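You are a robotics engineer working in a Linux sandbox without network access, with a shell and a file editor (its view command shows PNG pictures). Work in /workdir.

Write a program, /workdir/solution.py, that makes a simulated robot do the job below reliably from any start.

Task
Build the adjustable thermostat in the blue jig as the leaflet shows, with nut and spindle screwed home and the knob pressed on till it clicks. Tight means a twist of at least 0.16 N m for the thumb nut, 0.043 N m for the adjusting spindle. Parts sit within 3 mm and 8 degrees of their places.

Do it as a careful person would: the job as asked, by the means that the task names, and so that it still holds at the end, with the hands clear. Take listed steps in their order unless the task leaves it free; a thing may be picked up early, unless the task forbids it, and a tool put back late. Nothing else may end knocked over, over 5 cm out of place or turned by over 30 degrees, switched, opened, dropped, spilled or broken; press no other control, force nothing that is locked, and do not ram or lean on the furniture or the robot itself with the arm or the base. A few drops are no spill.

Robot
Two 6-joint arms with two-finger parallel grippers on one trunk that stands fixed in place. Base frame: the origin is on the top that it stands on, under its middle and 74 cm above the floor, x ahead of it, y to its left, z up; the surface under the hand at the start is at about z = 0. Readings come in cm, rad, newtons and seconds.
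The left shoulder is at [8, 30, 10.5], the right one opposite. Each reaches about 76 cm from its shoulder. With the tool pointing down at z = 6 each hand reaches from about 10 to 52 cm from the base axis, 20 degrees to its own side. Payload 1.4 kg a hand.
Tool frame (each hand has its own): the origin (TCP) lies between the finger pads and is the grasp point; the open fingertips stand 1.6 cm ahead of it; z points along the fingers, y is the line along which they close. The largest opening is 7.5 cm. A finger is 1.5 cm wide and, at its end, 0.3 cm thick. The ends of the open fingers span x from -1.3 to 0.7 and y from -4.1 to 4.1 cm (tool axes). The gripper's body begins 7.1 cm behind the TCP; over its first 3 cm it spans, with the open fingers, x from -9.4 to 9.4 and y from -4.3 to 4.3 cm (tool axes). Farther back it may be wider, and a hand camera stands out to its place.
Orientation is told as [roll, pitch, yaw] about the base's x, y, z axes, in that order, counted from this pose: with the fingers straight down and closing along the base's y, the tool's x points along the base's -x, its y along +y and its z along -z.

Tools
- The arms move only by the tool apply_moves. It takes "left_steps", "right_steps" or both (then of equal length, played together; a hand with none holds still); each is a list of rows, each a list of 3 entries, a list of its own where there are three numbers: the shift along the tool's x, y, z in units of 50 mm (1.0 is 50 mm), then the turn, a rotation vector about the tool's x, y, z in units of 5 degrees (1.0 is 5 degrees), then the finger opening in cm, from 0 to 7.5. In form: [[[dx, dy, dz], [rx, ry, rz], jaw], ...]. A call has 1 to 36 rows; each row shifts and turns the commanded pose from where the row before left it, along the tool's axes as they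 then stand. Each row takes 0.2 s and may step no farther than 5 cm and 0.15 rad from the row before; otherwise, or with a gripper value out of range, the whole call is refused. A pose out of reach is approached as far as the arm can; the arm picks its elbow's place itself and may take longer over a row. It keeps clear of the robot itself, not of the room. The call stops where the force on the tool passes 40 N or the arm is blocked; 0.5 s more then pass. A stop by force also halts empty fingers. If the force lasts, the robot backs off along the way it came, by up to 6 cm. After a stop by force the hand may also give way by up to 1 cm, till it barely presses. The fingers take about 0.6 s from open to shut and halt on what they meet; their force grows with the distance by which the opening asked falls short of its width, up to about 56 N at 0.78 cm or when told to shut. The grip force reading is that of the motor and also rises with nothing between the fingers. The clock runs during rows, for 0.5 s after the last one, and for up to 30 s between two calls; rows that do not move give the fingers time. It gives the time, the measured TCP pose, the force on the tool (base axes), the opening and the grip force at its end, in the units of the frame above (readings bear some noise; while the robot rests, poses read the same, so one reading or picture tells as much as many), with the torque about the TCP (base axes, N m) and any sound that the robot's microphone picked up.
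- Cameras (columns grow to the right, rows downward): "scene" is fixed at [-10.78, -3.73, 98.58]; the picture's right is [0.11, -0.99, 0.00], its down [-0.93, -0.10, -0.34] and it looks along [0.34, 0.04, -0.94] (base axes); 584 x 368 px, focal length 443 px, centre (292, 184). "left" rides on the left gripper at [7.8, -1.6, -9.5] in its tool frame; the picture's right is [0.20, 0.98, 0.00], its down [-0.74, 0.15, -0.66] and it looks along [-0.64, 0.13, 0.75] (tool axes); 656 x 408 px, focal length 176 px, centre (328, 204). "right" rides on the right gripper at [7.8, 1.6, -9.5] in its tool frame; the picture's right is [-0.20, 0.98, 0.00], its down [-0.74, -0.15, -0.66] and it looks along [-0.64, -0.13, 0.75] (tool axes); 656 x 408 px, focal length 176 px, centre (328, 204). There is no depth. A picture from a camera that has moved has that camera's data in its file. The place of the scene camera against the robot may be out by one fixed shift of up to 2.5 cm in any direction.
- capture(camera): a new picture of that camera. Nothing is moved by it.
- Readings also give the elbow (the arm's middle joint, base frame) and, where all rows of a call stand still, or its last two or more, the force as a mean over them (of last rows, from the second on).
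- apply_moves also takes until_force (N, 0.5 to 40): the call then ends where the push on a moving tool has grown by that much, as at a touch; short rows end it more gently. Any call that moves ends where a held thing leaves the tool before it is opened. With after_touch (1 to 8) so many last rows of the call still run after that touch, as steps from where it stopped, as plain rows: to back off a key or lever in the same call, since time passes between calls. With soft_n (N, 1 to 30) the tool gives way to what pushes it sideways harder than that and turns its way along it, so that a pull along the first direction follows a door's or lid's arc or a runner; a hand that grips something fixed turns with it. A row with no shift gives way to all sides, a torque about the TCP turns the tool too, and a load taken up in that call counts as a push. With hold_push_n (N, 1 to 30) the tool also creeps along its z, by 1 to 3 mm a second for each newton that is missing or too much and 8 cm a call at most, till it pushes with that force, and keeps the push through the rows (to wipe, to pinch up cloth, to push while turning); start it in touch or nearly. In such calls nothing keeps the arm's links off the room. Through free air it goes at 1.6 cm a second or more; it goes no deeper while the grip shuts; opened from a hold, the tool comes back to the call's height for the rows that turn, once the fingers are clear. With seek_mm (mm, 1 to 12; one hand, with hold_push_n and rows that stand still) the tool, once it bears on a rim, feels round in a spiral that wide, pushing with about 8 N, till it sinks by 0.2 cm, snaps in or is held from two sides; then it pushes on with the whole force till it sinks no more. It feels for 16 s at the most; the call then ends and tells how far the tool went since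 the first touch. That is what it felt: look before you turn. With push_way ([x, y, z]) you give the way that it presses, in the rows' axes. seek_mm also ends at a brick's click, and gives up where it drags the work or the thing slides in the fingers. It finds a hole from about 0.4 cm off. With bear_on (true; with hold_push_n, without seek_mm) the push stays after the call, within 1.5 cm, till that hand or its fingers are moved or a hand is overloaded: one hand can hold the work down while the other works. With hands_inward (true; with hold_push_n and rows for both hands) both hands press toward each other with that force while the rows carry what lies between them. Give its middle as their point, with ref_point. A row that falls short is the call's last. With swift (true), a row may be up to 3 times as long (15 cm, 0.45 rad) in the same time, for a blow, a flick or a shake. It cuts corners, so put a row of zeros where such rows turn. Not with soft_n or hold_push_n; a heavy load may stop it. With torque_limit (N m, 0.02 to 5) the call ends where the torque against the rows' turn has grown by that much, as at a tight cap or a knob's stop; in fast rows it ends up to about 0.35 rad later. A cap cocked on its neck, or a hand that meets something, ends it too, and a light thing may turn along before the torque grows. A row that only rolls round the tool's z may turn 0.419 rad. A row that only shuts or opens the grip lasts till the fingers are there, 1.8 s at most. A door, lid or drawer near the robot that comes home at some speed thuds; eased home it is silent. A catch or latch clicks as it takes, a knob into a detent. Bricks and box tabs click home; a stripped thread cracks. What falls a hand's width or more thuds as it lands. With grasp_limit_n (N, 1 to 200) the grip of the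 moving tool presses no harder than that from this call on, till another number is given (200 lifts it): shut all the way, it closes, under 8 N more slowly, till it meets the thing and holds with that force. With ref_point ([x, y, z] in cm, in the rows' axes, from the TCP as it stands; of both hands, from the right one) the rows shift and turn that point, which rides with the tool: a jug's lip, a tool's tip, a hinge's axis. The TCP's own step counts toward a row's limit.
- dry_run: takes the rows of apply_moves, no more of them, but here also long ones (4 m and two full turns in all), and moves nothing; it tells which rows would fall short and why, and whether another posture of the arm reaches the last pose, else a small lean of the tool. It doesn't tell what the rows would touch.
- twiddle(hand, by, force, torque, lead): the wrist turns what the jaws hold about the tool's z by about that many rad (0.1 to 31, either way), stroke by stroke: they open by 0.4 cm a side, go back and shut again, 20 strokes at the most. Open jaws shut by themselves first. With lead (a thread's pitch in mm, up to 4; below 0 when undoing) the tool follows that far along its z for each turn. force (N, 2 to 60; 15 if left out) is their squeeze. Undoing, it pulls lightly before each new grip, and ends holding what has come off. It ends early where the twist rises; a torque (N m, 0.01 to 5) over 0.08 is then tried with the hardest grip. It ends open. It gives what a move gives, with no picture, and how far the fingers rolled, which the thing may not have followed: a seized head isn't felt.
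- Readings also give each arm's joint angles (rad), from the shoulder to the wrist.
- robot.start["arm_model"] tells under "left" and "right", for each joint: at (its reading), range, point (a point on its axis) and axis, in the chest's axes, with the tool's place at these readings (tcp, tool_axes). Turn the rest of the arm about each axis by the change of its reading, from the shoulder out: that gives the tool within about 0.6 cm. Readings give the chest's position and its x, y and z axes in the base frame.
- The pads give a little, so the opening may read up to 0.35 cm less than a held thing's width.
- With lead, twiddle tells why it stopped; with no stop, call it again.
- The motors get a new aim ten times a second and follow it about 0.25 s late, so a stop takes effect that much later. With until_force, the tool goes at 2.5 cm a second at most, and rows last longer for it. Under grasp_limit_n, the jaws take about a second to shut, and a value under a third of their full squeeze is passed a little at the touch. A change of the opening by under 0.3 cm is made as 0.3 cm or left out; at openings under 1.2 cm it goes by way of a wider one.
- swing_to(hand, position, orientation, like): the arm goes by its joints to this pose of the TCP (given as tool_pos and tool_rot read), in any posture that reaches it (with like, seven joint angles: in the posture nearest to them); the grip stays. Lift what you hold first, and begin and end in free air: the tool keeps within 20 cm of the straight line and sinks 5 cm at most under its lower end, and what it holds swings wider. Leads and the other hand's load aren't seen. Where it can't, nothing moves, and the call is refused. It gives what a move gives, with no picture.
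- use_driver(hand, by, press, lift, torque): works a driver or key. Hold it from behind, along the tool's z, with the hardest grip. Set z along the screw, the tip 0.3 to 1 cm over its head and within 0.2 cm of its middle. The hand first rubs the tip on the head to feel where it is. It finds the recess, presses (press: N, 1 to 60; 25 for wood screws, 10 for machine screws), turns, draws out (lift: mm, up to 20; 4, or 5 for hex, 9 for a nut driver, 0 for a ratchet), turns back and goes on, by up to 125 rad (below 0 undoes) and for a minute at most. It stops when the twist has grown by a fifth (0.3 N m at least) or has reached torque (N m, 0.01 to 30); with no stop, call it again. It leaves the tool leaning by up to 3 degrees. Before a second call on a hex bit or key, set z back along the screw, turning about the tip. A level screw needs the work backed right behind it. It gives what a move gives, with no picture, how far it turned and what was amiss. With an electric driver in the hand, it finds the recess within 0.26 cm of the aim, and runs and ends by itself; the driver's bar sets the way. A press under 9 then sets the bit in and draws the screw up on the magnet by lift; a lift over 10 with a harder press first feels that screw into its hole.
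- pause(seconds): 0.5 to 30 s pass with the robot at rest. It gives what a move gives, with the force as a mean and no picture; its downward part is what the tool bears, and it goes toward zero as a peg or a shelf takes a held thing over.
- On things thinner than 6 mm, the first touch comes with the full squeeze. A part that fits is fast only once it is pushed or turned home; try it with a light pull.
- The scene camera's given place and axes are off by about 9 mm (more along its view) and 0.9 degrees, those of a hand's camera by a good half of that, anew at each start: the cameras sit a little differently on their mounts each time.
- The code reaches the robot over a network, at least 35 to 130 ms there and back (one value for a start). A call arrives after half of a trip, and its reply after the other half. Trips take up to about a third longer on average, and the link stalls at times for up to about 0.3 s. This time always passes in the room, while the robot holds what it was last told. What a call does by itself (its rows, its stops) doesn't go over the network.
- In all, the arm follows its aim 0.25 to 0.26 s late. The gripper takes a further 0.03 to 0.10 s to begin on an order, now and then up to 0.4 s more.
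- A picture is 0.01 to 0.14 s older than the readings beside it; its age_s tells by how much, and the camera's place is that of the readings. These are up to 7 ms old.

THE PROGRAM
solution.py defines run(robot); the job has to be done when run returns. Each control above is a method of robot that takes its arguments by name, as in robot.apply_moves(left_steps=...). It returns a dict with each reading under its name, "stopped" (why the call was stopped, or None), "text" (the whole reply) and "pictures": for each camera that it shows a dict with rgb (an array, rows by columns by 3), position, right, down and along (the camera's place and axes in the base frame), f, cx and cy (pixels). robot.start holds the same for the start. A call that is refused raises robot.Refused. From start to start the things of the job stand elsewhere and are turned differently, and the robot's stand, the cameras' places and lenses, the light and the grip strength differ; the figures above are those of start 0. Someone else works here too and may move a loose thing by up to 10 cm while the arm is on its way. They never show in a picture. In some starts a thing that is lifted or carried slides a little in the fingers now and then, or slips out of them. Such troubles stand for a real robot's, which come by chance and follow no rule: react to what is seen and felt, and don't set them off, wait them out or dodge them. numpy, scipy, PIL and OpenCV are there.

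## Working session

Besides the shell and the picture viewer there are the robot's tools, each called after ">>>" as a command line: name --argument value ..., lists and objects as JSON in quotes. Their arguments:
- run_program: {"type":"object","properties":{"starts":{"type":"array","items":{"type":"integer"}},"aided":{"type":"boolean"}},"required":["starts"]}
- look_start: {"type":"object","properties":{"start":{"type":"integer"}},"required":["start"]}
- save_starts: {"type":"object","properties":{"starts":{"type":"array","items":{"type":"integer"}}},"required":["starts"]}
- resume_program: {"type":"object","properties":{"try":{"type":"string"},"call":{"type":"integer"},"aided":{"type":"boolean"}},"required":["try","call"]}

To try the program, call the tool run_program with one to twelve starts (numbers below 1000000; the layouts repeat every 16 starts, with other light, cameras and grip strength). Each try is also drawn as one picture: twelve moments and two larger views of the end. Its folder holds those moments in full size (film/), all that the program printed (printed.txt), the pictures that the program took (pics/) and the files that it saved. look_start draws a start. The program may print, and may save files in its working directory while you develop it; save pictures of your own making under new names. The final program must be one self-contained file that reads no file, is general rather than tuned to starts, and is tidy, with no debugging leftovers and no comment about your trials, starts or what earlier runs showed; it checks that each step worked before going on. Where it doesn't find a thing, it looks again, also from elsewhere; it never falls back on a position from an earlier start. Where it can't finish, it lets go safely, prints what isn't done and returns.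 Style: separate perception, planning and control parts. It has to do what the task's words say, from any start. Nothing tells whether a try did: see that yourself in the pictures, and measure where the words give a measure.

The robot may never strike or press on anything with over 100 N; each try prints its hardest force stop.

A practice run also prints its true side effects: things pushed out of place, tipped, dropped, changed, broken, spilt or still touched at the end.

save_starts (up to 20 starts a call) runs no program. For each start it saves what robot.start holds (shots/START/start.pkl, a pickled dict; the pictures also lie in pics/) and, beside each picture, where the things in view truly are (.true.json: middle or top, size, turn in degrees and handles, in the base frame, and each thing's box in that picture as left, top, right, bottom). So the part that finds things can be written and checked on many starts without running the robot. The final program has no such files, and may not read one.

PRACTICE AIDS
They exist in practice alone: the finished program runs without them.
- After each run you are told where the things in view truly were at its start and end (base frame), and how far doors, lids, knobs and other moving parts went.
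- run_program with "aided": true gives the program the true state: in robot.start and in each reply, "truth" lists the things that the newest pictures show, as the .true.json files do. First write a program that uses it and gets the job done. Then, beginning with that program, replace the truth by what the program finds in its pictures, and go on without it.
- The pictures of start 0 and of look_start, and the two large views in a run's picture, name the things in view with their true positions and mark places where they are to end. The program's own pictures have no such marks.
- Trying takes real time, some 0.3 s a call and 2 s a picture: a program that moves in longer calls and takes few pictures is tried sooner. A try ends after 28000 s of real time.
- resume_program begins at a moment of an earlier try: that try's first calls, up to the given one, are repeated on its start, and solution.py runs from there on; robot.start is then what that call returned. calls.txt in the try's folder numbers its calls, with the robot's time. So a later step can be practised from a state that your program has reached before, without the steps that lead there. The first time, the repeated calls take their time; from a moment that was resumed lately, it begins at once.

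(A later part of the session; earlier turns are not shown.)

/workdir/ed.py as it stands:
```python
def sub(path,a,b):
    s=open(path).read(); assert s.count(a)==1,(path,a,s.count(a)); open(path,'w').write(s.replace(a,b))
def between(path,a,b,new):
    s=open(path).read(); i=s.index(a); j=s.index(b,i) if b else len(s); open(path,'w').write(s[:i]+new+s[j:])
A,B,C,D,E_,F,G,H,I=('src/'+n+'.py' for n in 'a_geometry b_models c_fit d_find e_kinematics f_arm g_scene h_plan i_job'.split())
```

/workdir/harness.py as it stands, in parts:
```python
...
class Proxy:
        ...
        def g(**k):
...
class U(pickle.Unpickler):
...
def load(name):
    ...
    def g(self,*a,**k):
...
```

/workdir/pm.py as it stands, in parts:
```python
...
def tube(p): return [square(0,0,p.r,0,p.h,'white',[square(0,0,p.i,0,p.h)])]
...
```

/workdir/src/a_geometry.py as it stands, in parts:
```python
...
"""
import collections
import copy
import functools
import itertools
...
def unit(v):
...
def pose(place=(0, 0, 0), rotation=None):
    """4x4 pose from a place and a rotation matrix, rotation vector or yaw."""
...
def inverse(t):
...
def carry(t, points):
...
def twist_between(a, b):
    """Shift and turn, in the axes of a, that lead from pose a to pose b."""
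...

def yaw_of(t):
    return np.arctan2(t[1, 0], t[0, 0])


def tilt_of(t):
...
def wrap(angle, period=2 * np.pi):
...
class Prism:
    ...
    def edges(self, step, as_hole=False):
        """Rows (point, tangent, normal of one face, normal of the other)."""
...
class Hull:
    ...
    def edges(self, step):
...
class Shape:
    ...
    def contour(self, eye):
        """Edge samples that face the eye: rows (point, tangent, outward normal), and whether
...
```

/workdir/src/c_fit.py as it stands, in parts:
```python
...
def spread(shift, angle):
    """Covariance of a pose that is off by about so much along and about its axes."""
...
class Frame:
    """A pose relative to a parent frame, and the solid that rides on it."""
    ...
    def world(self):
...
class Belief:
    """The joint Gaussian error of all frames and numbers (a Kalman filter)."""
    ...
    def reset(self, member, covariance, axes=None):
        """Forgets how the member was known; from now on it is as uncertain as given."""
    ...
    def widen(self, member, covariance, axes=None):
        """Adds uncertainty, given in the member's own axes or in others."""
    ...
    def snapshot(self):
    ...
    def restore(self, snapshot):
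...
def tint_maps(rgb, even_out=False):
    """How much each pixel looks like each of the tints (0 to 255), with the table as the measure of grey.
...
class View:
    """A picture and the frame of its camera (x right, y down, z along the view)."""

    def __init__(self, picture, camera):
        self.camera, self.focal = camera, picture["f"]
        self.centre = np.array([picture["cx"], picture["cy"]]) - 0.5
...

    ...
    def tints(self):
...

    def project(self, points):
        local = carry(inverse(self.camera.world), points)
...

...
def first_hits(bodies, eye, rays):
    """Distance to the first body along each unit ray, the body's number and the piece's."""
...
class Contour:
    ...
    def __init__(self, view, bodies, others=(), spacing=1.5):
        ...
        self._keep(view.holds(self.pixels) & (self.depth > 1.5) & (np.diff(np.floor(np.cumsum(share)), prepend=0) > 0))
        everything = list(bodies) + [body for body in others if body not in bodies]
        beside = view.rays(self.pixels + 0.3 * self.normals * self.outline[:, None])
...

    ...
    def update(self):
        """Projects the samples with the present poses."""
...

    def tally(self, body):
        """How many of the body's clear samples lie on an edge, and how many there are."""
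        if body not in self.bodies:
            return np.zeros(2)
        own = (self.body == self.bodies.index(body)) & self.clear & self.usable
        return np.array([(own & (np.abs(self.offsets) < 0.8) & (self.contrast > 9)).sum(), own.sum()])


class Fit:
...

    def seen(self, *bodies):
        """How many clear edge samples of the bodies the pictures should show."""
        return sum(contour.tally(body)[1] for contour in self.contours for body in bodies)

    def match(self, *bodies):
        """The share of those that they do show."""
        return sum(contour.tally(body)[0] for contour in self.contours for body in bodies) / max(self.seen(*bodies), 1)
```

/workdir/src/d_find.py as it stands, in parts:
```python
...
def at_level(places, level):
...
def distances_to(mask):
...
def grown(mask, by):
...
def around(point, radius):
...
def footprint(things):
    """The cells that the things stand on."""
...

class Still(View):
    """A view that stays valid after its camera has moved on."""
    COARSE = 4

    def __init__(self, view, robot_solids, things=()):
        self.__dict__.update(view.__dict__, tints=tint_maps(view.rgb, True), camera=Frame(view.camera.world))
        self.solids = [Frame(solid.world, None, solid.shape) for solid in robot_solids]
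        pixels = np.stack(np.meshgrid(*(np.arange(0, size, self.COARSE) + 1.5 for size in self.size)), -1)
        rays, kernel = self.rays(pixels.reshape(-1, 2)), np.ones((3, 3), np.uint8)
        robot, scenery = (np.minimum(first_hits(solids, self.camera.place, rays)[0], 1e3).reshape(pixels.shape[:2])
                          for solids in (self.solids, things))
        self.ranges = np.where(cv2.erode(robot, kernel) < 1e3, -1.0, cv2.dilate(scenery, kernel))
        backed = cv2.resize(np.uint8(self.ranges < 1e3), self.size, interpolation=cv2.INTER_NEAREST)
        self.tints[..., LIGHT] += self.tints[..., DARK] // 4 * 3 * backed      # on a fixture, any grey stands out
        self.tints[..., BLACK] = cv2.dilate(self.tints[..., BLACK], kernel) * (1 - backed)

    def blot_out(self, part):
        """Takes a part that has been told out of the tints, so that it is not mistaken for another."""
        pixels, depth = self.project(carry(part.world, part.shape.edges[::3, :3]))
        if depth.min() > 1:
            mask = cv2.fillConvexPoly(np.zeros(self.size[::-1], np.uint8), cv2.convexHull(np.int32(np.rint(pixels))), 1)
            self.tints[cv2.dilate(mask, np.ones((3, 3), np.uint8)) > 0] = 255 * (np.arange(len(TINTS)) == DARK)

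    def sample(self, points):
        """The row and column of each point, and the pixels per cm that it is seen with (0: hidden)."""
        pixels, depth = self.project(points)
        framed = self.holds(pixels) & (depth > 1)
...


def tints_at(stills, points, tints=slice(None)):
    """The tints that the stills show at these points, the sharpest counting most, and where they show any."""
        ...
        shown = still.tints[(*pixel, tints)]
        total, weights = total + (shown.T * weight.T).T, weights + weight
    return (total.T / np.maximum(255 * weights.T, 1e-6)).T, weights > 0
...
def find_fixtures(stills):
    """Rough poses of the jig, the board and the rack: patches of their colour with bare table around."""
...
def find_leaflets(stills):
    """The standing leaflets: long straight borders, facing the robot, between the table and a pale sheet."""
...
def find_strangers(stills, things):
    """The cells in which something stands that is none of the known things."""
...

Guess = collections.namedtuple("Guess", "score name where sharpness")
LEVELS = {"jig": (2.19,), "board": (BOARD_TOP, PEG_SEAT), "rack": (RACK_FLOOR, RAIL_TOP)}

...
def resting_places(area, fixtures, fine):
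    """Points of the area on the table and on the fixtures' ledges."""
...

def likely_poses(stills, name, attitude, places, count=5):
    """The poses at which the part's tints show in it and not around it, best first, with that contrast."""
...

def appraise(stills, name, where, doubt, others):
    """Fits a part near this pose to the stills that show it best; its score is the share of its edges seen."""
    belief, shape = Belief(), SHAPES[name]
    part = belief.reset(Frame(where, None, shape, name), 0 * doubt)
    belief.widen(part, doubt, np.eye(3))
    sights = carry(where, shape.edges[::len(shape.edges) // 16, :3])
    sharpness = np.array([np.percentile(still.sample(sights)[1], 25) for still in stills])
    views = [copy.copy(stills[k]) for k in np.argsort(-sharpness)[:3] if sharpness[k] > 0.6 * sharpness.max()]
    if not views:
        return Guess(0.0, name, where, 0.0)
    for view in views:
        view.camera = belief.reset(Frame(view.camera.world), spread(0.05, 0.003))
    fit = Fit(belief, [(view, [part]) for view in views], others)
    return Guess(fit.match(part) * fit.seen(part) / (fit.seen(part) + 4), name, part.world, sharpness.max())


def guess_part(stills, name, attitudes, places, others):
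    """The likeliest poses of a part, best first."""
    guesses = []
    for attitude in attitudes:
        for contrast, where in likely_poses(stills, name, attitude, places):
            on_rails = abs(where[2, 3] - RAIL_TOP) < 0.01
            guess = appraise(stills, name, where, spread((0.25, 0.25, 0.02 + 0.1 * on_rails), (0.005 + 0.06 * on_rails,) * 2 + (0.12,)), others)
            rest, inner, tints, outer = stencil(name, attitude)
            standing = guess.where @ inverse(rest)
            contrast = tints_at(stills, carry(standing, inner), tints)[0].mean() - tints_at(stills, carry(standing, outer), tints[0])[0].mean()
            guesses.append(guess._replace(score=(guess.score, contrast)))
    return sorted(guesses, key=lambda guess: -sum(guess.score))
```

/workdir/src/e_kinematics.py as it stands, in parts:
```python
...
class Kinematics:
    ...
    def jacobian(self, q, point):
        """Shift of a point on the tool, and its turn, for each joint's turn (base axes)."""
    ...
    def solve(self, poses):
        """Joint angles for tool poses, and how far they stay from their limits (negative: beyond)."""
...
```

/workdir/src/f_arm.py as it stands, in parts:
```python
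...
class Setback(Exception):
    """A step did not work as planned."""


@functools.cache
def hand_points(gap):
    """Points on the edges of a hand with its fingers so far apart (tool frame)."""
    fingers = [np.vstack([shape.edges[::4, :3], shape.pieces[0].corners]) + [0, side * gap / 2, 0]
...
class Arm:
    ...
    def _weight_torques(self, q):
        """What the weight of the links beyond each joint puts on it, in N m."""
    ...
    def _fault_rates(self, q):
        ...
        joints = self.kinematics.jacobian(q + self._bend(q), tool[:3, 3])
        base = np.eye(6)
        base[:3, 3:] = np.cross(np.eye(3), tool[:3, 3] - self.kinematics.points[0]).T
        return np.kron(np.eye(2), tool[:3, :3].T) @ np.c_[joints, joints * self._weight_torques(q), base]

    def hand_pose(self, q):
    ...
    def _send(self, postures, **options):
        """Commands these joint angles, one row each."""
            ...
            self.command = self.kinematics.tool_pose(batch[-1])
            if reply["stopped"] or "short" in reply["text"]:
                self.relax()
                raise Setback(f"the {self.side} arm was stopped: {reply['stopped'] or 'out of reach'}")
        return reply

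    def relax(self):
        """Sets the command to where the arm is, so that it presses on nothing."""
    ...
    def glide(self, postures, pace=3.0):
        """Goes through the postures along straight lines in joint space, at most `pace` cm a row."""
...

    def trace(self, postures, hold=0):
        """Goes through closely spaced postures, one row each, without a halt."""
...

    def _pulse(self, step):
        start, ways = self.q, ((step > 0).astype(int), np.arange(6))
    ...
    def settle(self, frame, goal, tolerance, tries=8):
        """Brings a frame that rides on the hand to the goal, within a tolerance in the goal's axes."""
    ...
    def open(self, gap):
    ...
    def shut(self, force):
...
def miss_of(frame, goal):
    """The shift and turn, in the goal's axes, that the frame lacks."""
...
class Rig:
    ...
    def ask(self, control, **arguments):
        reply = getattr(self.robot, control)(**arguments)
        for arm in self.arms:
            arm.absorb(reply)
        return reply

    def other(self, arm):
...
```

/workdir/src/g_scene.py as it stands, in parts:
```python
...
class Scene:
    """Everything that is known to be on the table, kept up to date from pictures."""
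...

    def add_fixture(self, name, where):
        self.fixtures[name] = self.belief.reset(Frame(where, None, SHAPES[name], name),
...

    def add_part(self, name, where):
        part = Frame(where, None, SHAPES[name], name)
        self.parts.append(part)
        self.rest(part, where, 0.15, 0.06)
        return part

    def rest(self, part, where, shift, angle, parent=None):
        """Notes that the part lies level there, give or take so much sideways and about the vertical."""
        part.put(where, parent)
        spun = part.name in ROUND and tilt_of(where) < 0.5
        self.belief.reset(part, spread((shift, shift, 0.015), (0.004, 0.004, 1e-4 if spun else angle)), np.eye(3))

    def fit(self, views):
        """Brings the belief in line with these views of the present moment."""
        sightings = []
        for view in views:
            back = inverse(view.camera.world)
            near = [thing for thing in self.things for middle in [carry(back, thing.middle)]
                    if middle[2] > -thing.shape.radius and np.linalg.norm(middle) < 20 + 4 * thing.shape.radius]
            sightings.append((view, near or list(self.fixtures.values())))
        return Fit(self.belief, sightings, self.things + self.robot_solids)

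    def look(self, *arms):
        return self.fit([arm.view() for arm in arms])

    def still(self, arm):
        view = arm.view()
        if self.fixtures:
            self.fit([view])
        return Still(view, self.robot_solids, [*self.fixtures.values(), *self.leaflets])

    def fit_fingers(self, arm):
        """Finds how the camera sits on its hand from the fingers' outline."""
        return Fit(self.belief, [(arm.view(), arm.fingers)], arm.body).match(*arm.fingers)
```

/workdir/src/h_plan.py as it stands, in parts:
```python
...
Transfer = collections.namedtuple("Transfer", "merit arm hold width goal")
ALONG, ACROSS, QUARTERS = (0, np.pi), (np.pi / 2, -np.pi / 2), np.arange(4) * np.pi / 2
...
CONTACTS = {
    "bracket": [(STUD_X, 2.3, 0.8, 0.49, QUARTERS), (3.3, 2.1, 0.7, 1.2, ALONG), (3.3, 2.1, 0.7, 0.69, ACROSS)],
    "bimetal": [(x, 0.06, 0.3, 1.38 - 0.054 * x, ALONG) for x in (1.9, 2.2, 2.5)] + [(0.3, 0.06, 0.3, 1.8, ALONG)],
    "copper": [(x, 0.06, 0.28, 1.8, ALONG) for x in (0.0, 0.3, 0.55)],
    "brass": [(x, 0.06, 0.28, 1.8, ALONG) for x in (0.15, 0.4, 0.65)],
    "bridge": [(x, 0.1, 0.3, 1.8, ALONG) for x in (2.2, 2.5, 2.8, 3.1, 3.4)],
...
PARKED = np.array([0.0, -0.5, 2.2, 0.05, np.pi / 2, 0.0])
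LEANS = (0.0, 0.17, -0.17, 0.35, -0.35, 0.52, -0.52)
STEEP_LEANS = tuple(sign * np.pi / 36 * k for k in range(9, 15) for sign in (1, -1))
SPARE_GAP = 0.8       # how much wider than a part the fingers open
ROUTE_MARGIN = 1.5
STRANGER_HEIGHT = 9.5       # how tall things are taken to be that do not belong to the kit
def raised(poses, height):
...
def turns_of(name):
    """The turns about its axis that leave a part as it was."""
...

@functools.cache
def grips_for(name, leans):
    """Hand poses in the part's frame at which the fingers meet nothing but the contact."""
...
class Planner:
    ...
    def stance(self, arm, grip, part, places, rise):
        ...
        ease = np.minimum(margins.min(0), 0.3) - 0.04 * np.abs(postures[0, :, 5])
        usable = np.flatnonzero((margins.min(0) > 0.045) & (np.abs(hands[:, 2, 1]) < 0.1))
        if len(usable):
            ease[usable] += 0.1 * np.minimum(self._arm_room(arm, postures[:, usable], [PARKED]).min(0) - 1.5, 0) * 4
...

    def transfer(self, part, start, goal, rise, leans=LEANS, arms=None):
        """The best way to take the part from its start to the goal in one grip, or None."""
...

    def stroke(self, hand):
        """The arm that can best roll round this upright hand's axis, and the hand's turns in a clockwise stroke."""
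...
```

View /workdir/v/p.png

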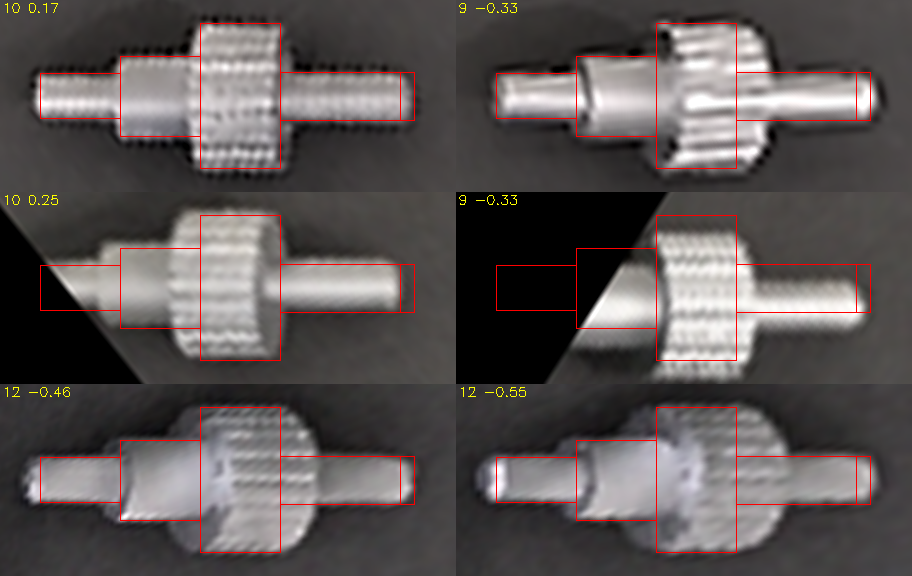

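View /workdir/v/q.png

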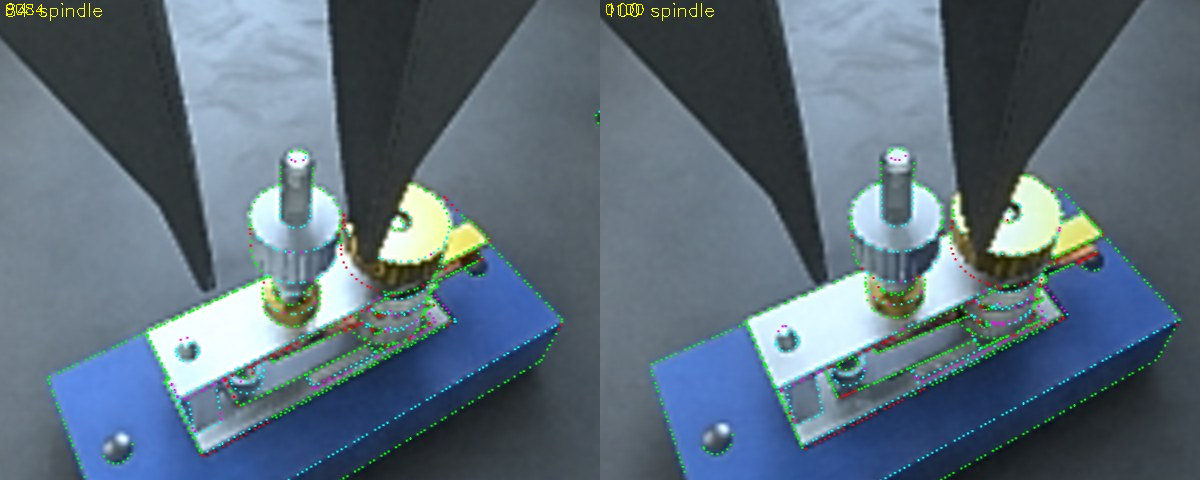

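```bash
cd /workdir && cat > /tmp/e.py <<'E'
from ed import *
sub(A,"import collections\n","import collections\nimport contextlib\n")
sub(A,'''def yaw_of(t):''','''def twist_rates(t):
    """The twist of a frame that rides at this pose on another, for each unit of the other's twist."""
    rates = np.eye(6)
    rates[:3, 3:] = np.cross(np.eye(3), t[:3, 3]).T
    return np.kron(np.eye(2), t[:3, :3].T) @ rates


def yaw_of(t):''')
# ---- fit
sub(C,'''    """A picture and the frame of its camera (x right, y down, z along the view)."""

''','''    """A picture and the frame of its camera (x right, y down, z along the view)."""
    solids = ()      # the robot as it stood then, if it has moved on

''')
sub(C,'''    def project(self, points):''','''    def freeze(self, robot_solids):
        """Makes the view stay valid after the robot has moved on."""
        self.camera = Frame(self.camera.world)
        self.solids = [Frame(inverse(self.camera.world) @ solid.world, self.camera, solid.shape) for solid in robot_solids]
        return self

    def project(self, points):''')
sub(C,"everything = list(bodies) + [body for body in others if body not in bodies]","everything = [*bodies, *(body for body in others if body not in bodies), *view.solids]")
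sub(C,'''    def tally(self, body):
        """How many of the body's clear samples lie on an edge, and how many there are."""
        if body not in self.bodies:
            return np.zeros(2)
        own = (self.body == self.bodies.index(body)) & self.clear & self.usable
''','''    def tally(self, bodies):
        """How many of the bodies' clear samples lie on an edge, and how many there are."""
        own = np.array([body in bodies for body in self.bodies])[self.body] & self.clear & self.usable
''')
between(C,"    def seen(self, *bodies):",None,'''    def seen(self, *bodies):
        """How many clear edge samples of the bodies the pictures should show."""
        return sum(contour.tally(bodies)[1] for contour in self.contours)

    def match(self, *bodies):
        """The share of those that they do show."""
        return sum(contour.tally(bodies)[0] for contour in self.contours) / max(self.seen(*bodies), 1)
''')
# ---- find
between(D,"class Still(View):","    def sample(",'''class Still(View):
    """A frozen view, made ready for searching; `scenery` is what is known to stand on the table."""
    COARSE = 4

    def __init__(self, view, scenery=()):
        self.__dict__.update(view.__dict__, tints=tint_maps(view.rgb, True))
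        pixels = np.stack(np.meshgrid(*(np.arange(0, size, self.COARSE) + 1.5 for size in self.size)), -1)
        rays, kernel = self.rays(pixels.reshape(-1, 2)), np.ones((3, 3), np.uint8)
        robot, known = (np.minimum(first_hits(solids, self.camera.place, rays)[0], 1e3).reshape(pixels.shape[:2])
                        for solids in (self.solids, scenery))
        self.ranges = np.where(cv2.erode(robot, kernel) < 1e3, -1.0, cv2.dilate(known, kernel))
        backed = cv2.resize(np.uint8(self.ranges < 1e3), self.size, interpolation=cv2.INTER_NEAREST)
        self.tints[..., LIGHT] += self.tints[..., DARK] // 4 * 3 * backed      # on a fixture, any grey stands out
        self.tints[..., BLACK] = cv2.dilate(self.tints[..., BLACK], kernel) * (1 - backed)
        self.blot_out(())

    def blot_out(self, parts):
        """Hides the parts that have been told, so that they are not mistaken for others."""
        mask = np.zeros(self.size[::-1], np.uint8)
        for part in parts:
            pixels, depth = self.project(carry(part.world, part.shape.edges[::3, :3]))
            if depth.min() > 1:
                cv2.fillConvexPoly(mask, cv2.convexHull(np.int32(np.rint(pixels))), 1)
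        self.untold = cv2.dilate(mask, np.ones((3, 3), np.uint8)) == 0

''')
sub(D,"total, weights = total + (shown.T * weight.T).T, weights + weight","total, weights = total + (shown.T * (weight * still.untold[pixel]).T).T, weights + weight")
sub(D,'''Guess = collections.namedtuple("Guess", "score name where sharpness")
''','''Guess = collections.namedtuple("Guess", "score where")
BY_SIZE = ("bracket", "bridge", "bimetal", "copper", "brass", "spindle", "spacer", "ring", "nut", "knob", "washer", "tube", "pin")
CLARITY = {"knob": 0.75, "nut": 0.75}      # the share of their edges that show at best
LIKELY, SURE = 0.75, 1.1                   # scores of guesses
''')
sub(D,"def likely_poses(stills, name, attitude, places, count=5):","def likely_poses(stills, name, attitude, places, count=20):")
between(D,"def appraise(",None,'''def appraise(stills, name, where, doubt, others):
    """Fits a part near this pose to the stills that show it best; its score is the share of its edges seen."""
    belief, shape = Belief(), SHAPES[name]
    part = belief.reset(Frame(where, None, shape, name), 0 * doubt)
    belief.widen(part, doubt, np.eye(3))
    sights = carry(where, shape.edges[::len(shape.edges) // 16, :3])
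    sharpness = np.array([np.percentile(still.sample(sights)[1], 25) for still in stills])
    views = [copy.copy(stills[k]) for k in np.argsort(-sharpness)[:3] if sharpness[k] > 0.6 * sharpness.max()]
    if not views:
        return Guess(0.0, where)
    for view in views:
        view.camera = belief.reset(Frame(view.camera.world), spread(0.05, 0.003))
    fit = Fit(belief, [(view, [part]) for view in views], others)
    return Guess(min(fit.match(part) / CLARITY.get(name, 1.0), 1.0) * fit.seen(part) / (fit.seen(part) + 4), part.world)


def is_alike(name, first, second):
    """Whether the part looks the same at both poses."""
    twist = twist_between(first, second)
    turned = tilt_of(inverse(first) @ second) if name in (*ROUND, "tube") else np.linalg.norm(twist[3:])
    return np.linalg.norm(twist[:3]) < 0.6 and turned < 0.4


def guess_part(stills, name, attitudes, places, others):
    """The distinct poses that a part may have, best first; edges and tints make up the score."""
    guesses = []
    for attitude in attitudes:
        rest, inner, tints, outer = stencil(name, attitude)
        for rank, (_, where) in enumerate(likely_poses(stills, name, attitude, places)):
            if rank > 5 and max(guess.score for guess in guesses) > SURE:
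                break
            on_rails = abs(where[2, 3] - RAIL_TOP) < 0.01
            doubt = spread((0.33, 0.33, 0.02 + 0.1 * on_rails), (0.005 + 0.08 * on_rails,) * 2 + (0.12,))
            match, where = appraise(stills, name, where, doubt, others)
            shown = [tints_at(stills, carry(where @ inverse(rest), points), wanted)[0].mean()
                     for points, wanted in ((inner, tints), (outer, tints[0]))]
            guesses.append(Guess(match + 0.5 * min((shown[0] - shown[1]) / CLARITY.get(name, 1.0), 0.9), where))
    guesses.sort(key=lambda guess: -guess.score)
    return [guess for k, guess in enumerate(guesses) if not any(is_alike(name, guess.where, g.where) for g in guesses[:k])]
''')
# ---- arm
sub(F,'''    """A step did not work as planned."""
''','''    """A step did not work as planned."""


class Balk(Setback):
    """The robot would not go the way that it was told."""
''')
sub(F,'''        base = np.eye(6)
        base[:3, 3:] = np.cross(np.eye(3), tool[:3, 3] - self.kinematics.points[0]).T
        return np.kron(np.eye(2), tool[:3, :3].T) @ np.c_[joints, joints * self._weight_torques(q), base]
''','''        joints = np.kron(np.eye(2), tool[:3, :3].T) @ joints
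        return np.c_[joints, joints * self._weight_torques(q), twist_rates(pose(-self.kinematics.points[0]) @ tool)]
''')
sub(F,'''            if reply["stopped"] or "short" in reply["text"]:
                self.relax()
                raise Setback(f"the {self.side} arm was stopped: {reply['stopped'] or 'out of reach'}")
''','''            if reply["stopped"]:
                self.relax()
                raise Setback(f"the {self.side} arm was stopped: {reply['stopped']}")
            if "short" in reply["text"]:
                self.relax()
                raise Balk(f"the {self.side} arm fell short")
''')
between(F,"    def trace(self","    def _pulse(",'''    def led(self, postures):
        """Commands that take the arm through closely spaced postures, one row each."""
        return postures + DRAG * np.clip(np.gradient(postures, axis=0) / 0.002, -1, 1) - SAG

    def yielding(self, postures, point, force):
        """How far the joints give way in each posture under a downward push on the point."""
        return np.array([self.kinematics.jacobian(q, point)[2] * -force / 100 / STIFFNESS for q in postures])

    def trace(self, commands):
        """Follows the commands without a halt; gives the twist about the vertical at their end."""
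        return self._send([*commands], swift=True)[self.side + "_wrist_torque"][2]

    def push(self, point, force, posture):
        """Bears down on a point with this force, which the joints yield about this posture."""
        now, goal = self.kinematics.solve(self.command)[0], posture + self.yielding([posture], point, force)[0] - SAG
        return self._send([*np.linspace(now, goal, 5)[1:], goal, goal])["text"]

''')
sub(F,'''        reply = getattr(self.robot, control)(**arguments)
''','''        try:
            reply = getattr(self.robot, control)(**arguments)
        except self.robot.Refused as refusal:
            raise Balk(f"the robot refused a move: {refusal}") from None
''')
# ---- scene
between(G,"    def add_fixture(","    def fit_fingers(",'''    def add_part(self, name, where):
        part = Frame(where, None, SHAPES[name], name)
        self.parts.append(part)
        self.rest(part, where, 0.2, 0.07)
        if name not in (*ROUND, "tube", "bracket"):
            self.belief.widen(part, spread((0, 0, 0.03), (0.02, 0.02, 0)))
        return part

    def rest(self, part, where, shift, angle, parent=None):
        """Notes that the part lies level there, give or take so much sideways and about the vertical."""
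        part.put(where, parent)
        spun = part.name in ROUND and tilt_of(where) < 0.5
        self.belief.reset(part, spread((shift, shift, 0.015), (0.004, 0.004, 1e-4 if spun else angle)), np.eye(3))

    # ---- following things ----

    def _fit(self, views):
        sightings = []
        for view in views:
            back = inverse(view.camera.world)
            near = [thing for thing in self.things for middle in [carry(back, thing.middle)]
                    if middle[2] > -thing.shape.radius and np.linalg.norm(middle) < 20 + 4 * thing.shape.radius]
            sightings.append((view, near or list(self.fixtures.values())))
        return Fit(self.belief, sightings, self.things + self.leaflets + self.robot_solids)

    def _refit(self, views, before, fit, suspects, doubt, witnesses):
        """Tries the fit anew with more doubt about the suspects, and keeps it if the witnesses show better."""
        first = self.belief.snapshot()
        self.belief.restore(before)
        for frame in suspects:
            self.belief.widen(frame, doubt, frame.parent.world[:3, :3] if frame.parent else None)
        second = self._fit(views)
        if second.match(*witnesses) > fit.match(*witnesses) + 0.08:
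            return second
        self.belief.restore(first)
        return fit

    def fit(self, views):
        """Brings the belief in line with these views of the present moment."""
        before, fixtures = self.belief.snapshot(), list(self.fixtures.values())
        fit = self._fit(views)
        astray = [contour.view.camera.parent for contour in fit.contours
                  for found, count in [contour.tally(fixtures)] if count > 50 and found < 0.65 * count]
        if astray:
            fit = self._refit(views, before, fit, astray, spread(0.4, 0.02), fixtures)
        for part in filter(None, (arm.load for arm in self.rig.arms)):
            if fit.seen(part) > 8 and self.shown(fit, part) < 0.65:
                fit = self._refit(views, before, fit, [part], spread((0.3, 0.02, 0.3), (0.03, 0.15, 0.03)), [part])
        return fit

    def look(self, *arms):
        return self.fit([arm.view() for arm in arms])

    @staticmethod
    def shown(fit, part):
        return fit.match(part) / CLARITY.get(part.name, 1.0)

''')
open(G,'a').write('''
    # ---- finding things ----

    def keep_view(self, arm):
        """A frozen view whose camera stays in the belief, so that it can be fitted later."""
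        view = arm.view().freeze(self.robot_solids)
        self.belief.reset(view.camera, spread(0.0, 0.0))
        self.belief.mix(view.camera, 0.0, arm.hand, twist_rates(arm.camera.local))
        self.belief.mix(view.camera, 1.0, arm.camera, np.eye(6))
        return view

    def still(self, arm):
        view = arm.view()
        self.fit([view])
        return Still(view.freeze(self.robot_solids), [*self.fixtures.values(), *self.leaflets])

    def find_scenery(self, views):
        """Finds the fixtures and the leaflets in kept views; the arms' faults come out with them."""
        fixtures = {name: Frame(np.eye(4), None, SHAPES[name], name) for name in LEVELS}
        for fixture in fixtures.values():
            self.belief.reset(fixture, spread((2, 2, 1e-3), (1e-4, 1e-4, 0.05)))
        before = self.belief.snapshot()
        for _ in range(4):
            found = find_fixtures([Still(view) for view in views])
            if len(found) < len(fixtures):
                break
            self.belief.covariance = before[0].copy()
            for name, where in found.items():
                fixtures[name].put(where)
            fit = Fit(self.belief, [(view, list(fixtures.values())) for view in views])
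            if min(fit.match(fixture) for fixture in fixtures.values()) > 0.78:
                self.fixtures, self.leaflets = fixtures, find_leaflets([Still(view) for view in views])
                return True
        self.belief.restore(before)
        return False

    def identify(self, stills, name, attitudes, area):
        """Adds the part where the stills show it best; gives it, or None, and places that need a closer look."""
        for still in stills:
            still.blot_out(self.parts)
        places = resting_places(area, list(self.fixtures.values()), SHAPES[name].radius < 2)
        guesses = guess_part(stills, name, attitudes, places, self.things + self.leaflets)
        if not guesses or guesses[0].score < LIKELY:
            return None, [guess.where for guess in guesses[:2] if guess.score > 0.6 * LIKELY]
        best = guesses[0]
        rivals = [guess.where for guess in guesses[1:3] if guess.score > best.score - 0.12
                  and (name != "spacer" or np.linalg.norm(twist_between(guess.where, best.where)[:3]) < 2)]
        return self.add_part(name, best.where), [best.where, *rivals] if rivals or best.score < SURE else []

    def note_strangers(self, stills):
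        for still in stills:
            still.blot_out(self.parts)
        self.to_strangers = distances_to(find_strangers(stills, self.things + self.leaflets))
''')
# ---- plan
sub(H,'''STEEP_LEANS = tuple(sign * np.pi / 36 * k for k in range(9, 15) for sign in (1, -1))
''','''STEEP_LEANS = tuple(sign * np.pi / 36 * k for k in range(9, 15) for sign in (1, -1))
FLAT_LEANS = tuple(sign * np.pi / 2 + lean for lean in LEANS for sign in (1, -1))
''')
between(H,"    def transfer(self","    def stroke(",'''    def transfer(self, part, start, goal, rise):
        """The best way to take the part from its start to the goal in one grip, or None."""
        turns = np.array([pose(rotation=angle) for angle in turns_of(part.name)])
        lying = sum(tilt_of(where) > 1 for where in (start, goal))
        leans, best = (LEANS, STEEP_LEANS, FLAT_LEANS)[lying], None
        for grip, arm in itertools.product(grips_for(part.name, leans), self.scene.rig.arms):
            awkward = 0.8 * abs(abs(grip.lean) - lying * np.pi / 4)
            if best and 2.2 - awkward < best.merit:
                continue
            pick = self.stance(arm, grip, part, start @ turns, 2.0)
            place = pick and self.stance(arm, grip, part, goal @ turns, rise)
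            if place and (best is None or pick[0] + place[0] - awkward > best.merit):
                spin = inverse(start) @ pick[1]
                best = Transfer(pick[0] + place[0] - awkward, arm, spin @ grip.hand, grip.width, place[1] @ inverse(spin))
        return best

    def free_spots(self, part, attitude, near):
        """Poses of the part on the open table, roughly in the order of their distance from a point."""
        rest = stencil(part.name, attitude)[0]
        rest = pose(-carry(rest, part.shape.middle) * [1, 1, 0]) @ rest
        taken = footprint([*self._things(part), self.scene.trunk]) | (self.scene.to_strangers < 3)
        cells = CELLS[~grown(taken, part.shape.radius + 2.5) & (CELLS[..., 0] > 10) & (CELLS[..., 0] < 45)]
        order = np.argsort(np.linalg.norm(cells - near[:2], axis=1) * self.random.uniform(1, 4, len(cells)))
        return (pose((*cell, 0), self.random.uniform(-np.pi, np.pi)) @ rest for cell in cells[order[:40]])

    def relay(self, part, goal, rise):
        """A transfer to a spot on the table from which a second one reaches the goal, or None."""
        attitude, options = "lying" if tilt_of(part.world) > 1 else "upright", []
        for spot in self.free_spots(part, attitude, (2 * goal[:3, 3] + part.place) / 3):
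            second = self.transfer(part, spot, goal, rise)
            first = second and self.transfer(part, part.world, spot, 2.0)
            if first:
                options.append((first.merit + 2 * second.merit, first))
            if len(options) > 2:
                break
        return max(options, key=lambda option: option[0])[1] if options else None

''')
sub(H,'''        usable = np.flatnonzero((margins.min(0) > 0.045) & (np.abs(hands[:, 2, 1]) < 0.1))
''','''        level = np.abs(hands[:, 2, 1]) < 0.1 + (tilt_of(places[0]) < 1)
        usable = np.flatnonzero((margins.min(0) > 0.045) & level & (hands[:, 2, 2] < -0.3))
''')
E
./py /tmp/e.py && cat > src/i_job.py <<'E'
from h_plan import *
# =============================================================================
# Planning: the job, step by step
# =============================================================================

# Each part goes over or into the mouth of a guide.  Heights count from the bracket's foot: that of the
# part's seat, that at which it is let go, and that at which it is clear of everything.
Step = collections.namedtuple("Step", "name guide mouth seat release clear")
STUD, SLEEVE, SHAFT = (STUD_X, 0, STUD_TOP), (0, 0, 2.08), (0, 0, 4.68)
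STEPS = (Step("bracket", "jig", (0, 0, 2.19), 0.0, 0.0, 0.3),
         Step("bimetal", "bracket", STUD, 0.5, 0.9, 4.2),
         Step("pin", "bimetal", (CUP_X, 0, CUP_TOP), 0.65, 0.75, 2.8),
         Step("tube", "bracket", STUD, 0.62, 1.4, 4.2),
         Step("spacer", "tube", SLEEVE, 0.62, 1.5, 4.2),
         Step("copper", "tube", SLEEVE, 1.24, 1.6, 4.2),
         Step("spacer", "tube", SLEEVE, 1.36, 1.85, 4.2),
         Step("brass", "tube", SLEEVE, 1.98, 2.28, 4.2),
         Step("spacer", "tube", SLEEVE, 2.1, 2.28, 4.2),
         Step("bridge", "bracket", STUD, 2.75, 2.9, 4.2),
         Step("washer", "bracket", STUD, 2.94, 3.4, 4.2),
         Step("nut", "bracket", STUD, 3.58, 3.7, 4.2),
         Step("spindle", "bridge", (BUSH_X, 0, BUSH_TOP), 3.0, 3.05, 4.3),
         Step("ring", "spindle", SHAFT, 5.45, 6.05, 7.2),
         Step("knob", "spindle", SHAFT, 5.87, 6.7, 7.2))

# A thread's pitch, the height of its part when home, that of the fingertips over the part's foot, the grip,
# and the twist in N m to be read.  The grip slips before the thread can strip.
Thread = collections.namedtuple("Thread", "pitch home bite grip twist")
THREADS = {"nut": Thread(0.08, 3.1, 0.5, 40.0, 0.25), "spindle": Thread(0.1, 2.48, 2.22, 26.0, 0.08)}
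HOLD_DOWN = 6.0      # keeps the bracket in its pocket against the twist

OVERVIEWS = np.array([(0.45, -0.44, 1.33, 1.39, np.pi / 2, 1.72), (0.18, -0.37, 1.89, 1.42, np.pi / 2, 0.63),
                      (0.14, -0.53, 1.92, 1.39, np.pi / 2, -1.0), (-0.5, -0.44, 1.5, 1.39, np.pi / 2, 0.0)])
GRIP_FORCE = 20.0
ROUGH = np.array([0.12, 0.12, 0.15, 0.03, 0.03, 0.03])
GRIPPING = np.array([0.06, 0.03, 0.05, 0.015, 0.025, 0.025])


class Job:
    def __init__(self, robot):
        self.scene = Scene(robot)
        self.rig, self.belief, self.planner = self.scene.rig, self.scene.belief, Planner(self.scene)
        self.stack = []

    # ---- getting about ----

    def go(self, arm, posture):
        for _ in range(3):
            route = self.planner.route(arm, posture)
            with contextlib.suppress(Balk):
                if route:
                    return arm.glide(route)
        raise Setback(f"there is no clear way for the {arm.side} arm")

    def park(self, arm):
        if np.abs(arm.q - PARKED).max() > 0.1:
            self.go(arm, PARKED)

    def go_over(self, arm, hand, heights):
        """Takes the hand to the first of these heights over the pose that is in easy reach."""
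        postures, margins = arm.posture(np.array([raised(hand, height) for height in heights]))
        self.go(arm, postures[np.argmax(np.minimum(margins, 0.06))])

    def go_and_see(self, arm, sights, distances, elevations, **wishes):
        """Takes the arm's camera to where it sees these points, if it can."""
        for _ in range(2):
            route = self.planner.viewpoint(arm, sights, distances, elevations, **wishes)
            with contextlib.suppress(Balk):
                if route:
                    arm.glide(route)
                    return True
        return False

    def rise(self, arm, height):
        """Lifts the hand straight up, at first in fine steps."""
        start = arm.hand.world
        for lift in (0.35, 0.8):
            arm.settle(arm.hand, raised(start, lift), np.array([0.06, 0.06, 0.2, 0.03, 0.03, 0.03]), 2)
        postures, margins = arm.posture(np.array([raised(start, lift) for lift in np.linspace(0.8, height, 6)]))
        arm.glide([arm.q + postures[max(0, (margins > 0.04).sum() - 1)] - postures[0]], pace=1.0)

    def servo(self, arm, frame, goal, tolerance, watchers, tries=4):
        """Moves and looks in turn till the frame is seen to be at the goal."""
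        for _ in range(tries):
            arm.settle(frame, goal(), tolerance)
            self.scene.look(*watchers)
            if (np.abs(miss_of(frame, goal())) < 1.4 * tolerance).all():
                return True
        return False

    # ---- getting to know the table ----

    def set_up(self):
        for arm in self.rig.arms:
            arm.relax()
            arm.glide([arm.q - 0.35 * np.eye(6)[1], PARKED])
            for gap in (MAX_GAP, 3.0, 0.0):
                arm.open(gap)
                self.scene.fit_fingers(arm)
        views = []
        for swing in (0.0, -0.2, 0.15):
            for arm in self.rig.arms:
                for posture in OVERVIEWS:
                    arm.glide([posture + swing * np.eye(6)[0]])
                    views.append(self.scene.keep_view(arm))
                arm.glide([PARKED])
            if self.scene.find_scenery(views):
                return
        raise Setback("the jig, the board and the rack are not to be seen")

    def open_table(self):
        """The cells in which a part may lie within reach."""
        feet = [arm.foot for arm in self.rig.arms]
        in_reach = np.any([around(foot.place, 54.0) for foot in feet], axis=0)
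        standing = footprint([*feet, self.scene.trunk, *self.scene.leaflets])
        return in_reach & (CELLS[..., 0] > -3) & (CELLS[..., 0] < FAR_EDGE) & ~standing

    def survey(self, area, sharpness, distances):
        """Takes stills till they show the area with so many pixels to the cm, as far as the arms get."""
        stills, points, lacking = [], at_level(CELLS, 1.0), area.copy()
        (left, right), across, few = self.rig.arms, CELLS[..., 1], min(10 / CELL ** 2, 0.2 * area.sum())
        for arm, share in ((left, across > -4), (right, across < 12), (left, across > -12)):
            while (lacking & share).any():
                crowd = cv2.GaussianBlur(np.float32(lacking & share), (0, 0), 5 / CELL) * (lacking & share)
                middle = CELLS[np.unravel_index(crowd.argmax(), crowd.shape)]
                sights = points[lacking & around(middle, 12.0)]
                if len(sights) <= few:
                    break
                share = share & ~around(middle, 6.0)
                self.park(self.rig.other(arm))
                if self.go_and_see(arm, sights[::len(sights) // 40 + 1], distances, (0.9, 1.4)):
                    stills.append(self.scene.still(arm))
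                    lacking &= stills[-1].sample(points)[1] < sharpness
        return stills

    def find_parts(self, names, area, attitudes):
        """Looks for these parts in the area, and more closely where it is in doubt."""
        for arm in self.rig.arms:
            self.park(arm)
        known = self.scene.to_strangers
        self.scene.to_strangers = known * ~area
        stills = self.survey(area, 6.0, (18, 27))
        self.scene.to_strangers = known
        for tries_left in (2, 1, 0):
            results = [(name, *self.scene.identify(stills, name, attitudes(name), area))
                       for name in sorted(names, key=BY_SIZE.index)]
            if not self.stack and len(names) > 1:
                self.scene.note_strangers(stills)
            names = [name for name, _, doubts in results if doubts and tries_left]
            for name, part, doubts in results if tries_left else ():
                for where in doubts:
                    stills += self.survey(around(carry(where, SHAPES[name].middle), 2.0), 8.0, (13, 18))
            for _, part, doubts in results:
                if part and doubts and tries_left:
                    self.scene.parts.remove(part)

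    def take_stock(self):
        area = self.open_table() & around(self.scene.fixtures["jig"].place - (0, 8, 0), 40.0)
        self.find_parts([step.name for step in STEPS], area, lambda name: ["lying" if name == "spindle" else "upright"])

    def loose(self, name):
        return next((part for part in self.scene.parts if part.name == name and part not in self.stack), None)

    def search(self, name, last_seen):
        """Finds a part that has gone astray: first where it was last, then all over the table."""
        count = len(self.scene.parts)
        for radius in (13.0, 100.0):
            self.find_parts([name], self.open_table() & around(last_seen, radius), attitudes_of)
            if len(self.scene.parts) > count:
                return self.scene.parts[-1]
        raise Setback(f"the {name} is nowhere to be seen")

    # ---- places in the thermostat ----

    def guide(self, step):
        return next(thing for thing in (self.scene.fixtures["jig"], *self.stack) if thing.name == step.guide)

    @property
    def foot(self):
        """The pose of the bracket, or of its place in the jig."""
        return self.stack[0].world if self.stack else self.scene.fixtures["jig"].world @ pose(JIG_FLOOR * UP)

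    def mouth(self, step):
        """Where the guide's mouth is, in the bracket's axes."""
        return carry(inverse(self.foot) @ self.guide(step).world, step.mouth)

    def on_guide(self, step, height, aligned=False):
        """The pose of the step's part at this height; `aligned` turns it like the square tube."""
        yaw = wrap(yaw_of(inverse(self.foot) @ self.guide(step).world), np.pi / 2) if step.guide == "tube" else 0.0
        return self.foot @ pose((*self.mouth(step)[:2], height), yaw * aligned)

    def height_of(self, part):
        return carry(inverse(self.foot), part.place)[2]

    # ---- handling ----

    def pick(self, part, way):
        arm, tip = way.arm, Frame(pose(TIP * UP), way.arm.hand)
        self.park(self.rig.other(arm))
        arm.open(way.width + SPARE_GAP)
        self.go_over(arm, part.world @ way.hold, (4.0, 3.0, 2.0))
        self.belief.widen(part, spread((0.1, 0.1, 0), 0), np.eye(3))
        if self.scene.shown(self.scene.look(arm), part) < 0.45:
            raise Setback(f"the {part.name} is not where it was")
        for height, tolerance in ((1.6, ROUGH), (0.7, ROUGH * [1, 0.5, 1, 1, 1, 1]), (0.0, GRIPPING)):
            self.servo(arm, tip, lambda: raised(part.world @ way.hold @ tip.local, height), tolerance, [arm], 3)
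        arm.shut(GRIP_FORCE)
        if abs(arm.gap - way.width + 0.1) > 0.3:
            raise Setback(f"the fingers missed the {part.name}")
        self.take(arm, part, way.hold)
        self.scene.look(arm)
        self.rise(arm, 3.0)

    def take(self, arm, part, hold):
        """Notes that the part is in the hand, which has squared it up between the pads."""
        twist = twist_between(hold, inverse(part.world) @ arm.hand.world) * [1, 0, 1, 1, 1, 0]
        part.parent, part.local, arm.load = arm.hand, inverse(hold @ pose(twist[:3], twist[3:])), part
        self.belief.reset(part, spread((0.08, 0.02, 0.06), (0.03, 0.03, 0.015)), arm.hand.world[:3, :3])

    def check_load(self, arm, watchers):
        """Measures anew how the load sits in the fingers."""
        self.belief.widen(arm.load, spread((0.1, 0.01, 0.1), (0.02, 0.05, 0.01)), arm.hand.world[:3, :3])
        if self.scene.shown(self.scene.look(*watchers), arm.load) < 0.3 or arm.gap < 0.1:
            raise Setback(f"the {arm.load.name} is not in the fingers as it was")

    def set_down(self, arm, goal):
        """Lays the load on the table."""
        part = arm.load
        self.go_over(arm, goal @ inverse(part.local), (3.0, 2.0))
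        self.check_load(arm, [arm])
        for height in (0.8, 0.05):
            self.servo(arm, part, lambda: raised(goal, height), ROUGH * [2, 2, 0.6, 1.5, 1.5, 3], [arm], 2)
        self.let_go(arm, raised(part.world, goal[2, 3] - part.place[2]), 0.15)
        self.rise(arm, 3.0 + part.shape.box[1, 2] / 2)
        self.scene.look(arm)

    def let_go(self, arm, where, doubt, parent=None):
        arm.open(arm.gap + 0.7)
        self.scene.rest(arm.load, where, doubt, doubt, parent)
        self.belief.widen(arm.load, spread((0, 0, 0.05), (0.02, 0.02, 0)))
        arm.load = None

    def watch(self, arm, sights, hands):
        """Brings the other hand's camera to where it sees these points from the side, while the arm works."""
        other, along = self.rig.other(arm), unit((arm.camera.place - sights.mean(0)) * [1, 1, 0])
        watching = self.go_and_see(other, sights, (10, 22), (0.15, 0.9), company=hands,
                                   merit=lambda towards: -0.8 * (towards @ along) ** 2 - 0.4 * towards[:, 2])
        return [arm, other] if watching else [arm]

    def loosen(self, part):
        """Allows for what a touch may have shifted."""
        self.belief.widen(part, spread(0.02, 0.01))
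        for thing in self.stack:
            play = 0.03 if thing.name == "tube" else 0.005
            self.belief.widen(thing, spread((0.015, 0.015, 0.004), (0.006, 0.004, play * (thing.name not in ROUND))))

    def thread_on(self, arm, step, spin):
        """Brings the load over the guide and down along it; gives the arms that watch."""
        part, entry = arm.load, self.mouth(step)[2]

        def goal(height, aligned=True):
            return self.on_guide(step, height, aligned) @ spin

        def hand_at(height):
            return goal(height) @ inverse(part.local)
        self.go_over(arm, hand_at(step.clear), (2.5, 1.8, 1.2))
        rim = carry(self.on_guide(step, entry), [(0.5 * np.cos(a), 0.5 * np.sin(a), z) for a in QUARTERS for z in (-0.3, 0.3)])
        sights = np.vstack([rim, carry(goal(entry + 0.2), part.shape.edges[::len(part.shape.edges) // 12, :3])])
        watchers = self.watch(arm, sights, [hand_at(entry + 0.2), hand_at(step.release)])
        self.check_load(arm, watchers)
        yaw = 0.1 if part.name in ROUND else {"bracket": 0.007, "bridge": 0.012}.get(part.name, 0.025)
        fine, loose = np.array([0.025, 0.025, 0.08, 0.03, 0.03, yaw]), np.array([0.06, 0.06, 0.1, 0.04, 0.04, 1.5 * yaw])
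        for height in np.arange(step.clear + 0.4, entry + 0.5, -0.9):
            self.servo(arm, part, lambda: goal(height), loose, watchers, 2)
        rest = entry - 0.3 - step.release
        heights = np.linspace(entry - 0.3, step.release, int(rest / 0.9 + 1.8)) if rest > 0.15 else [step.release]
        for _ in range(4):
            self.servo(arm, part, lambda: goal(entry + 0.18), fine, watchers, 6)
            for height in heights:
                tolerance = np.r_[fine[:2] * (1.4 if height > entry - 0.5 else 2.4), loose[2:]]
                arm.settle(part, goal(height, height > step.release), tolerance, 4)
                self.loosen(part)
                self.scene.look(*watchers)
                if self.height_of(part) > max(height + 0.2, entry - 0.12):
                    break
            else:
                return watchers
            self.check_load(arm, watchers)
        raise Setback(f"the {part.name} does not go onto the {step.guide}")

    def press_home(self, arm, step, spin, watchers):
        """Pushes the knob on, harder and harder till it clicks."""
        part = arm.load
        arm.shut(200.0)
        for force in (3, 6, 9, 12, 15, 18, 21, 24, 27, 30):
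            hand = self.on_guide(step, self.height_of(part) - 0.05) @ spin @ inverse(part.local)
            heard = arm.push(part.place, force, arm.posture(hand)[0])
            self.loosen(part)
            self.scene.look(*watchers)
            if "click" in heard:
                return arm.relax()
        arm.relax()
        raise Setback(f"the {part.name} does not click")

    def wind(self, arm, thread, commands, idle, stride):
        """Turns the grip along the commands, till the twist has twice been well over the idle readings."""
        taut, row = 0, 1
        while row < len(commands) and taut < 2:
            rows = commands[row:row + stride]
            twist, row = arm.trace(rows), row + stride
            rise = twist - np.median(idle) if idle else 0.0
            taut = taut + 1 if rise > thread.twist else 0
            if rise > 0.5 * thread.twist:
                stride = 1
            else:
                idle.append(twist)
        return taut == 2

    def screw_home(self, part, step):
        thread, width = THREADS[part.name], CONTACTS[part.name][0][3]

        def hand(lift=0.0):
            return self.on_guide(step, self.height_of(part) + thread.bite + TIP + lift) @ pose(rotation=TOOL_DOWN)
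        arm, turns = self.planner.stroke(hand())
        tip, top, idle = Frame(pose(TIP * UP), arm.hand), part.shape.box[1, 2] - thread.bite, []
        self.park(self.rig.other(arm))
        arm.open(width + 1.2)
        self.go_over(arm, hand() @ turns[0], top + np.array([2.0, 1.5, 1.0]))
        for lift in np.arange(top + 0.5, 0.5, -1.0):
            self.servo(arm, tip, lambda: hand(lift) @ turns[0] @ tip.local, ROUGH, [arm], 2)
        for _ in range(20):
            self.servo(arm, tip, lambda: hand() @ turns[0] @ tip.local, GRIPPING * [1, 1.3, 2, 1.7, 1, 4], [arm])
            to_go = self.height_of(part) - thread.home
            arm.shut(thread.grip)
            sinks = np.linspace(0, 0.6 * thread.pitch, len(turns))
            postures = arm.posture(np.array([hand(-sink) @ turned for sink, turned in zip(sinks, turns)]))[0]
            commands = arm.led(postures) + arm.yielding(postures, part.place, HOLD_DOWN)
            tight = self.wind(arm, thread, commands, idle, 2 if to_go < 0.16 else 4 if to_go < 0.3 else 8)
            arm.trace([arm.q - SAG])
            arm.open(width + 1.2)
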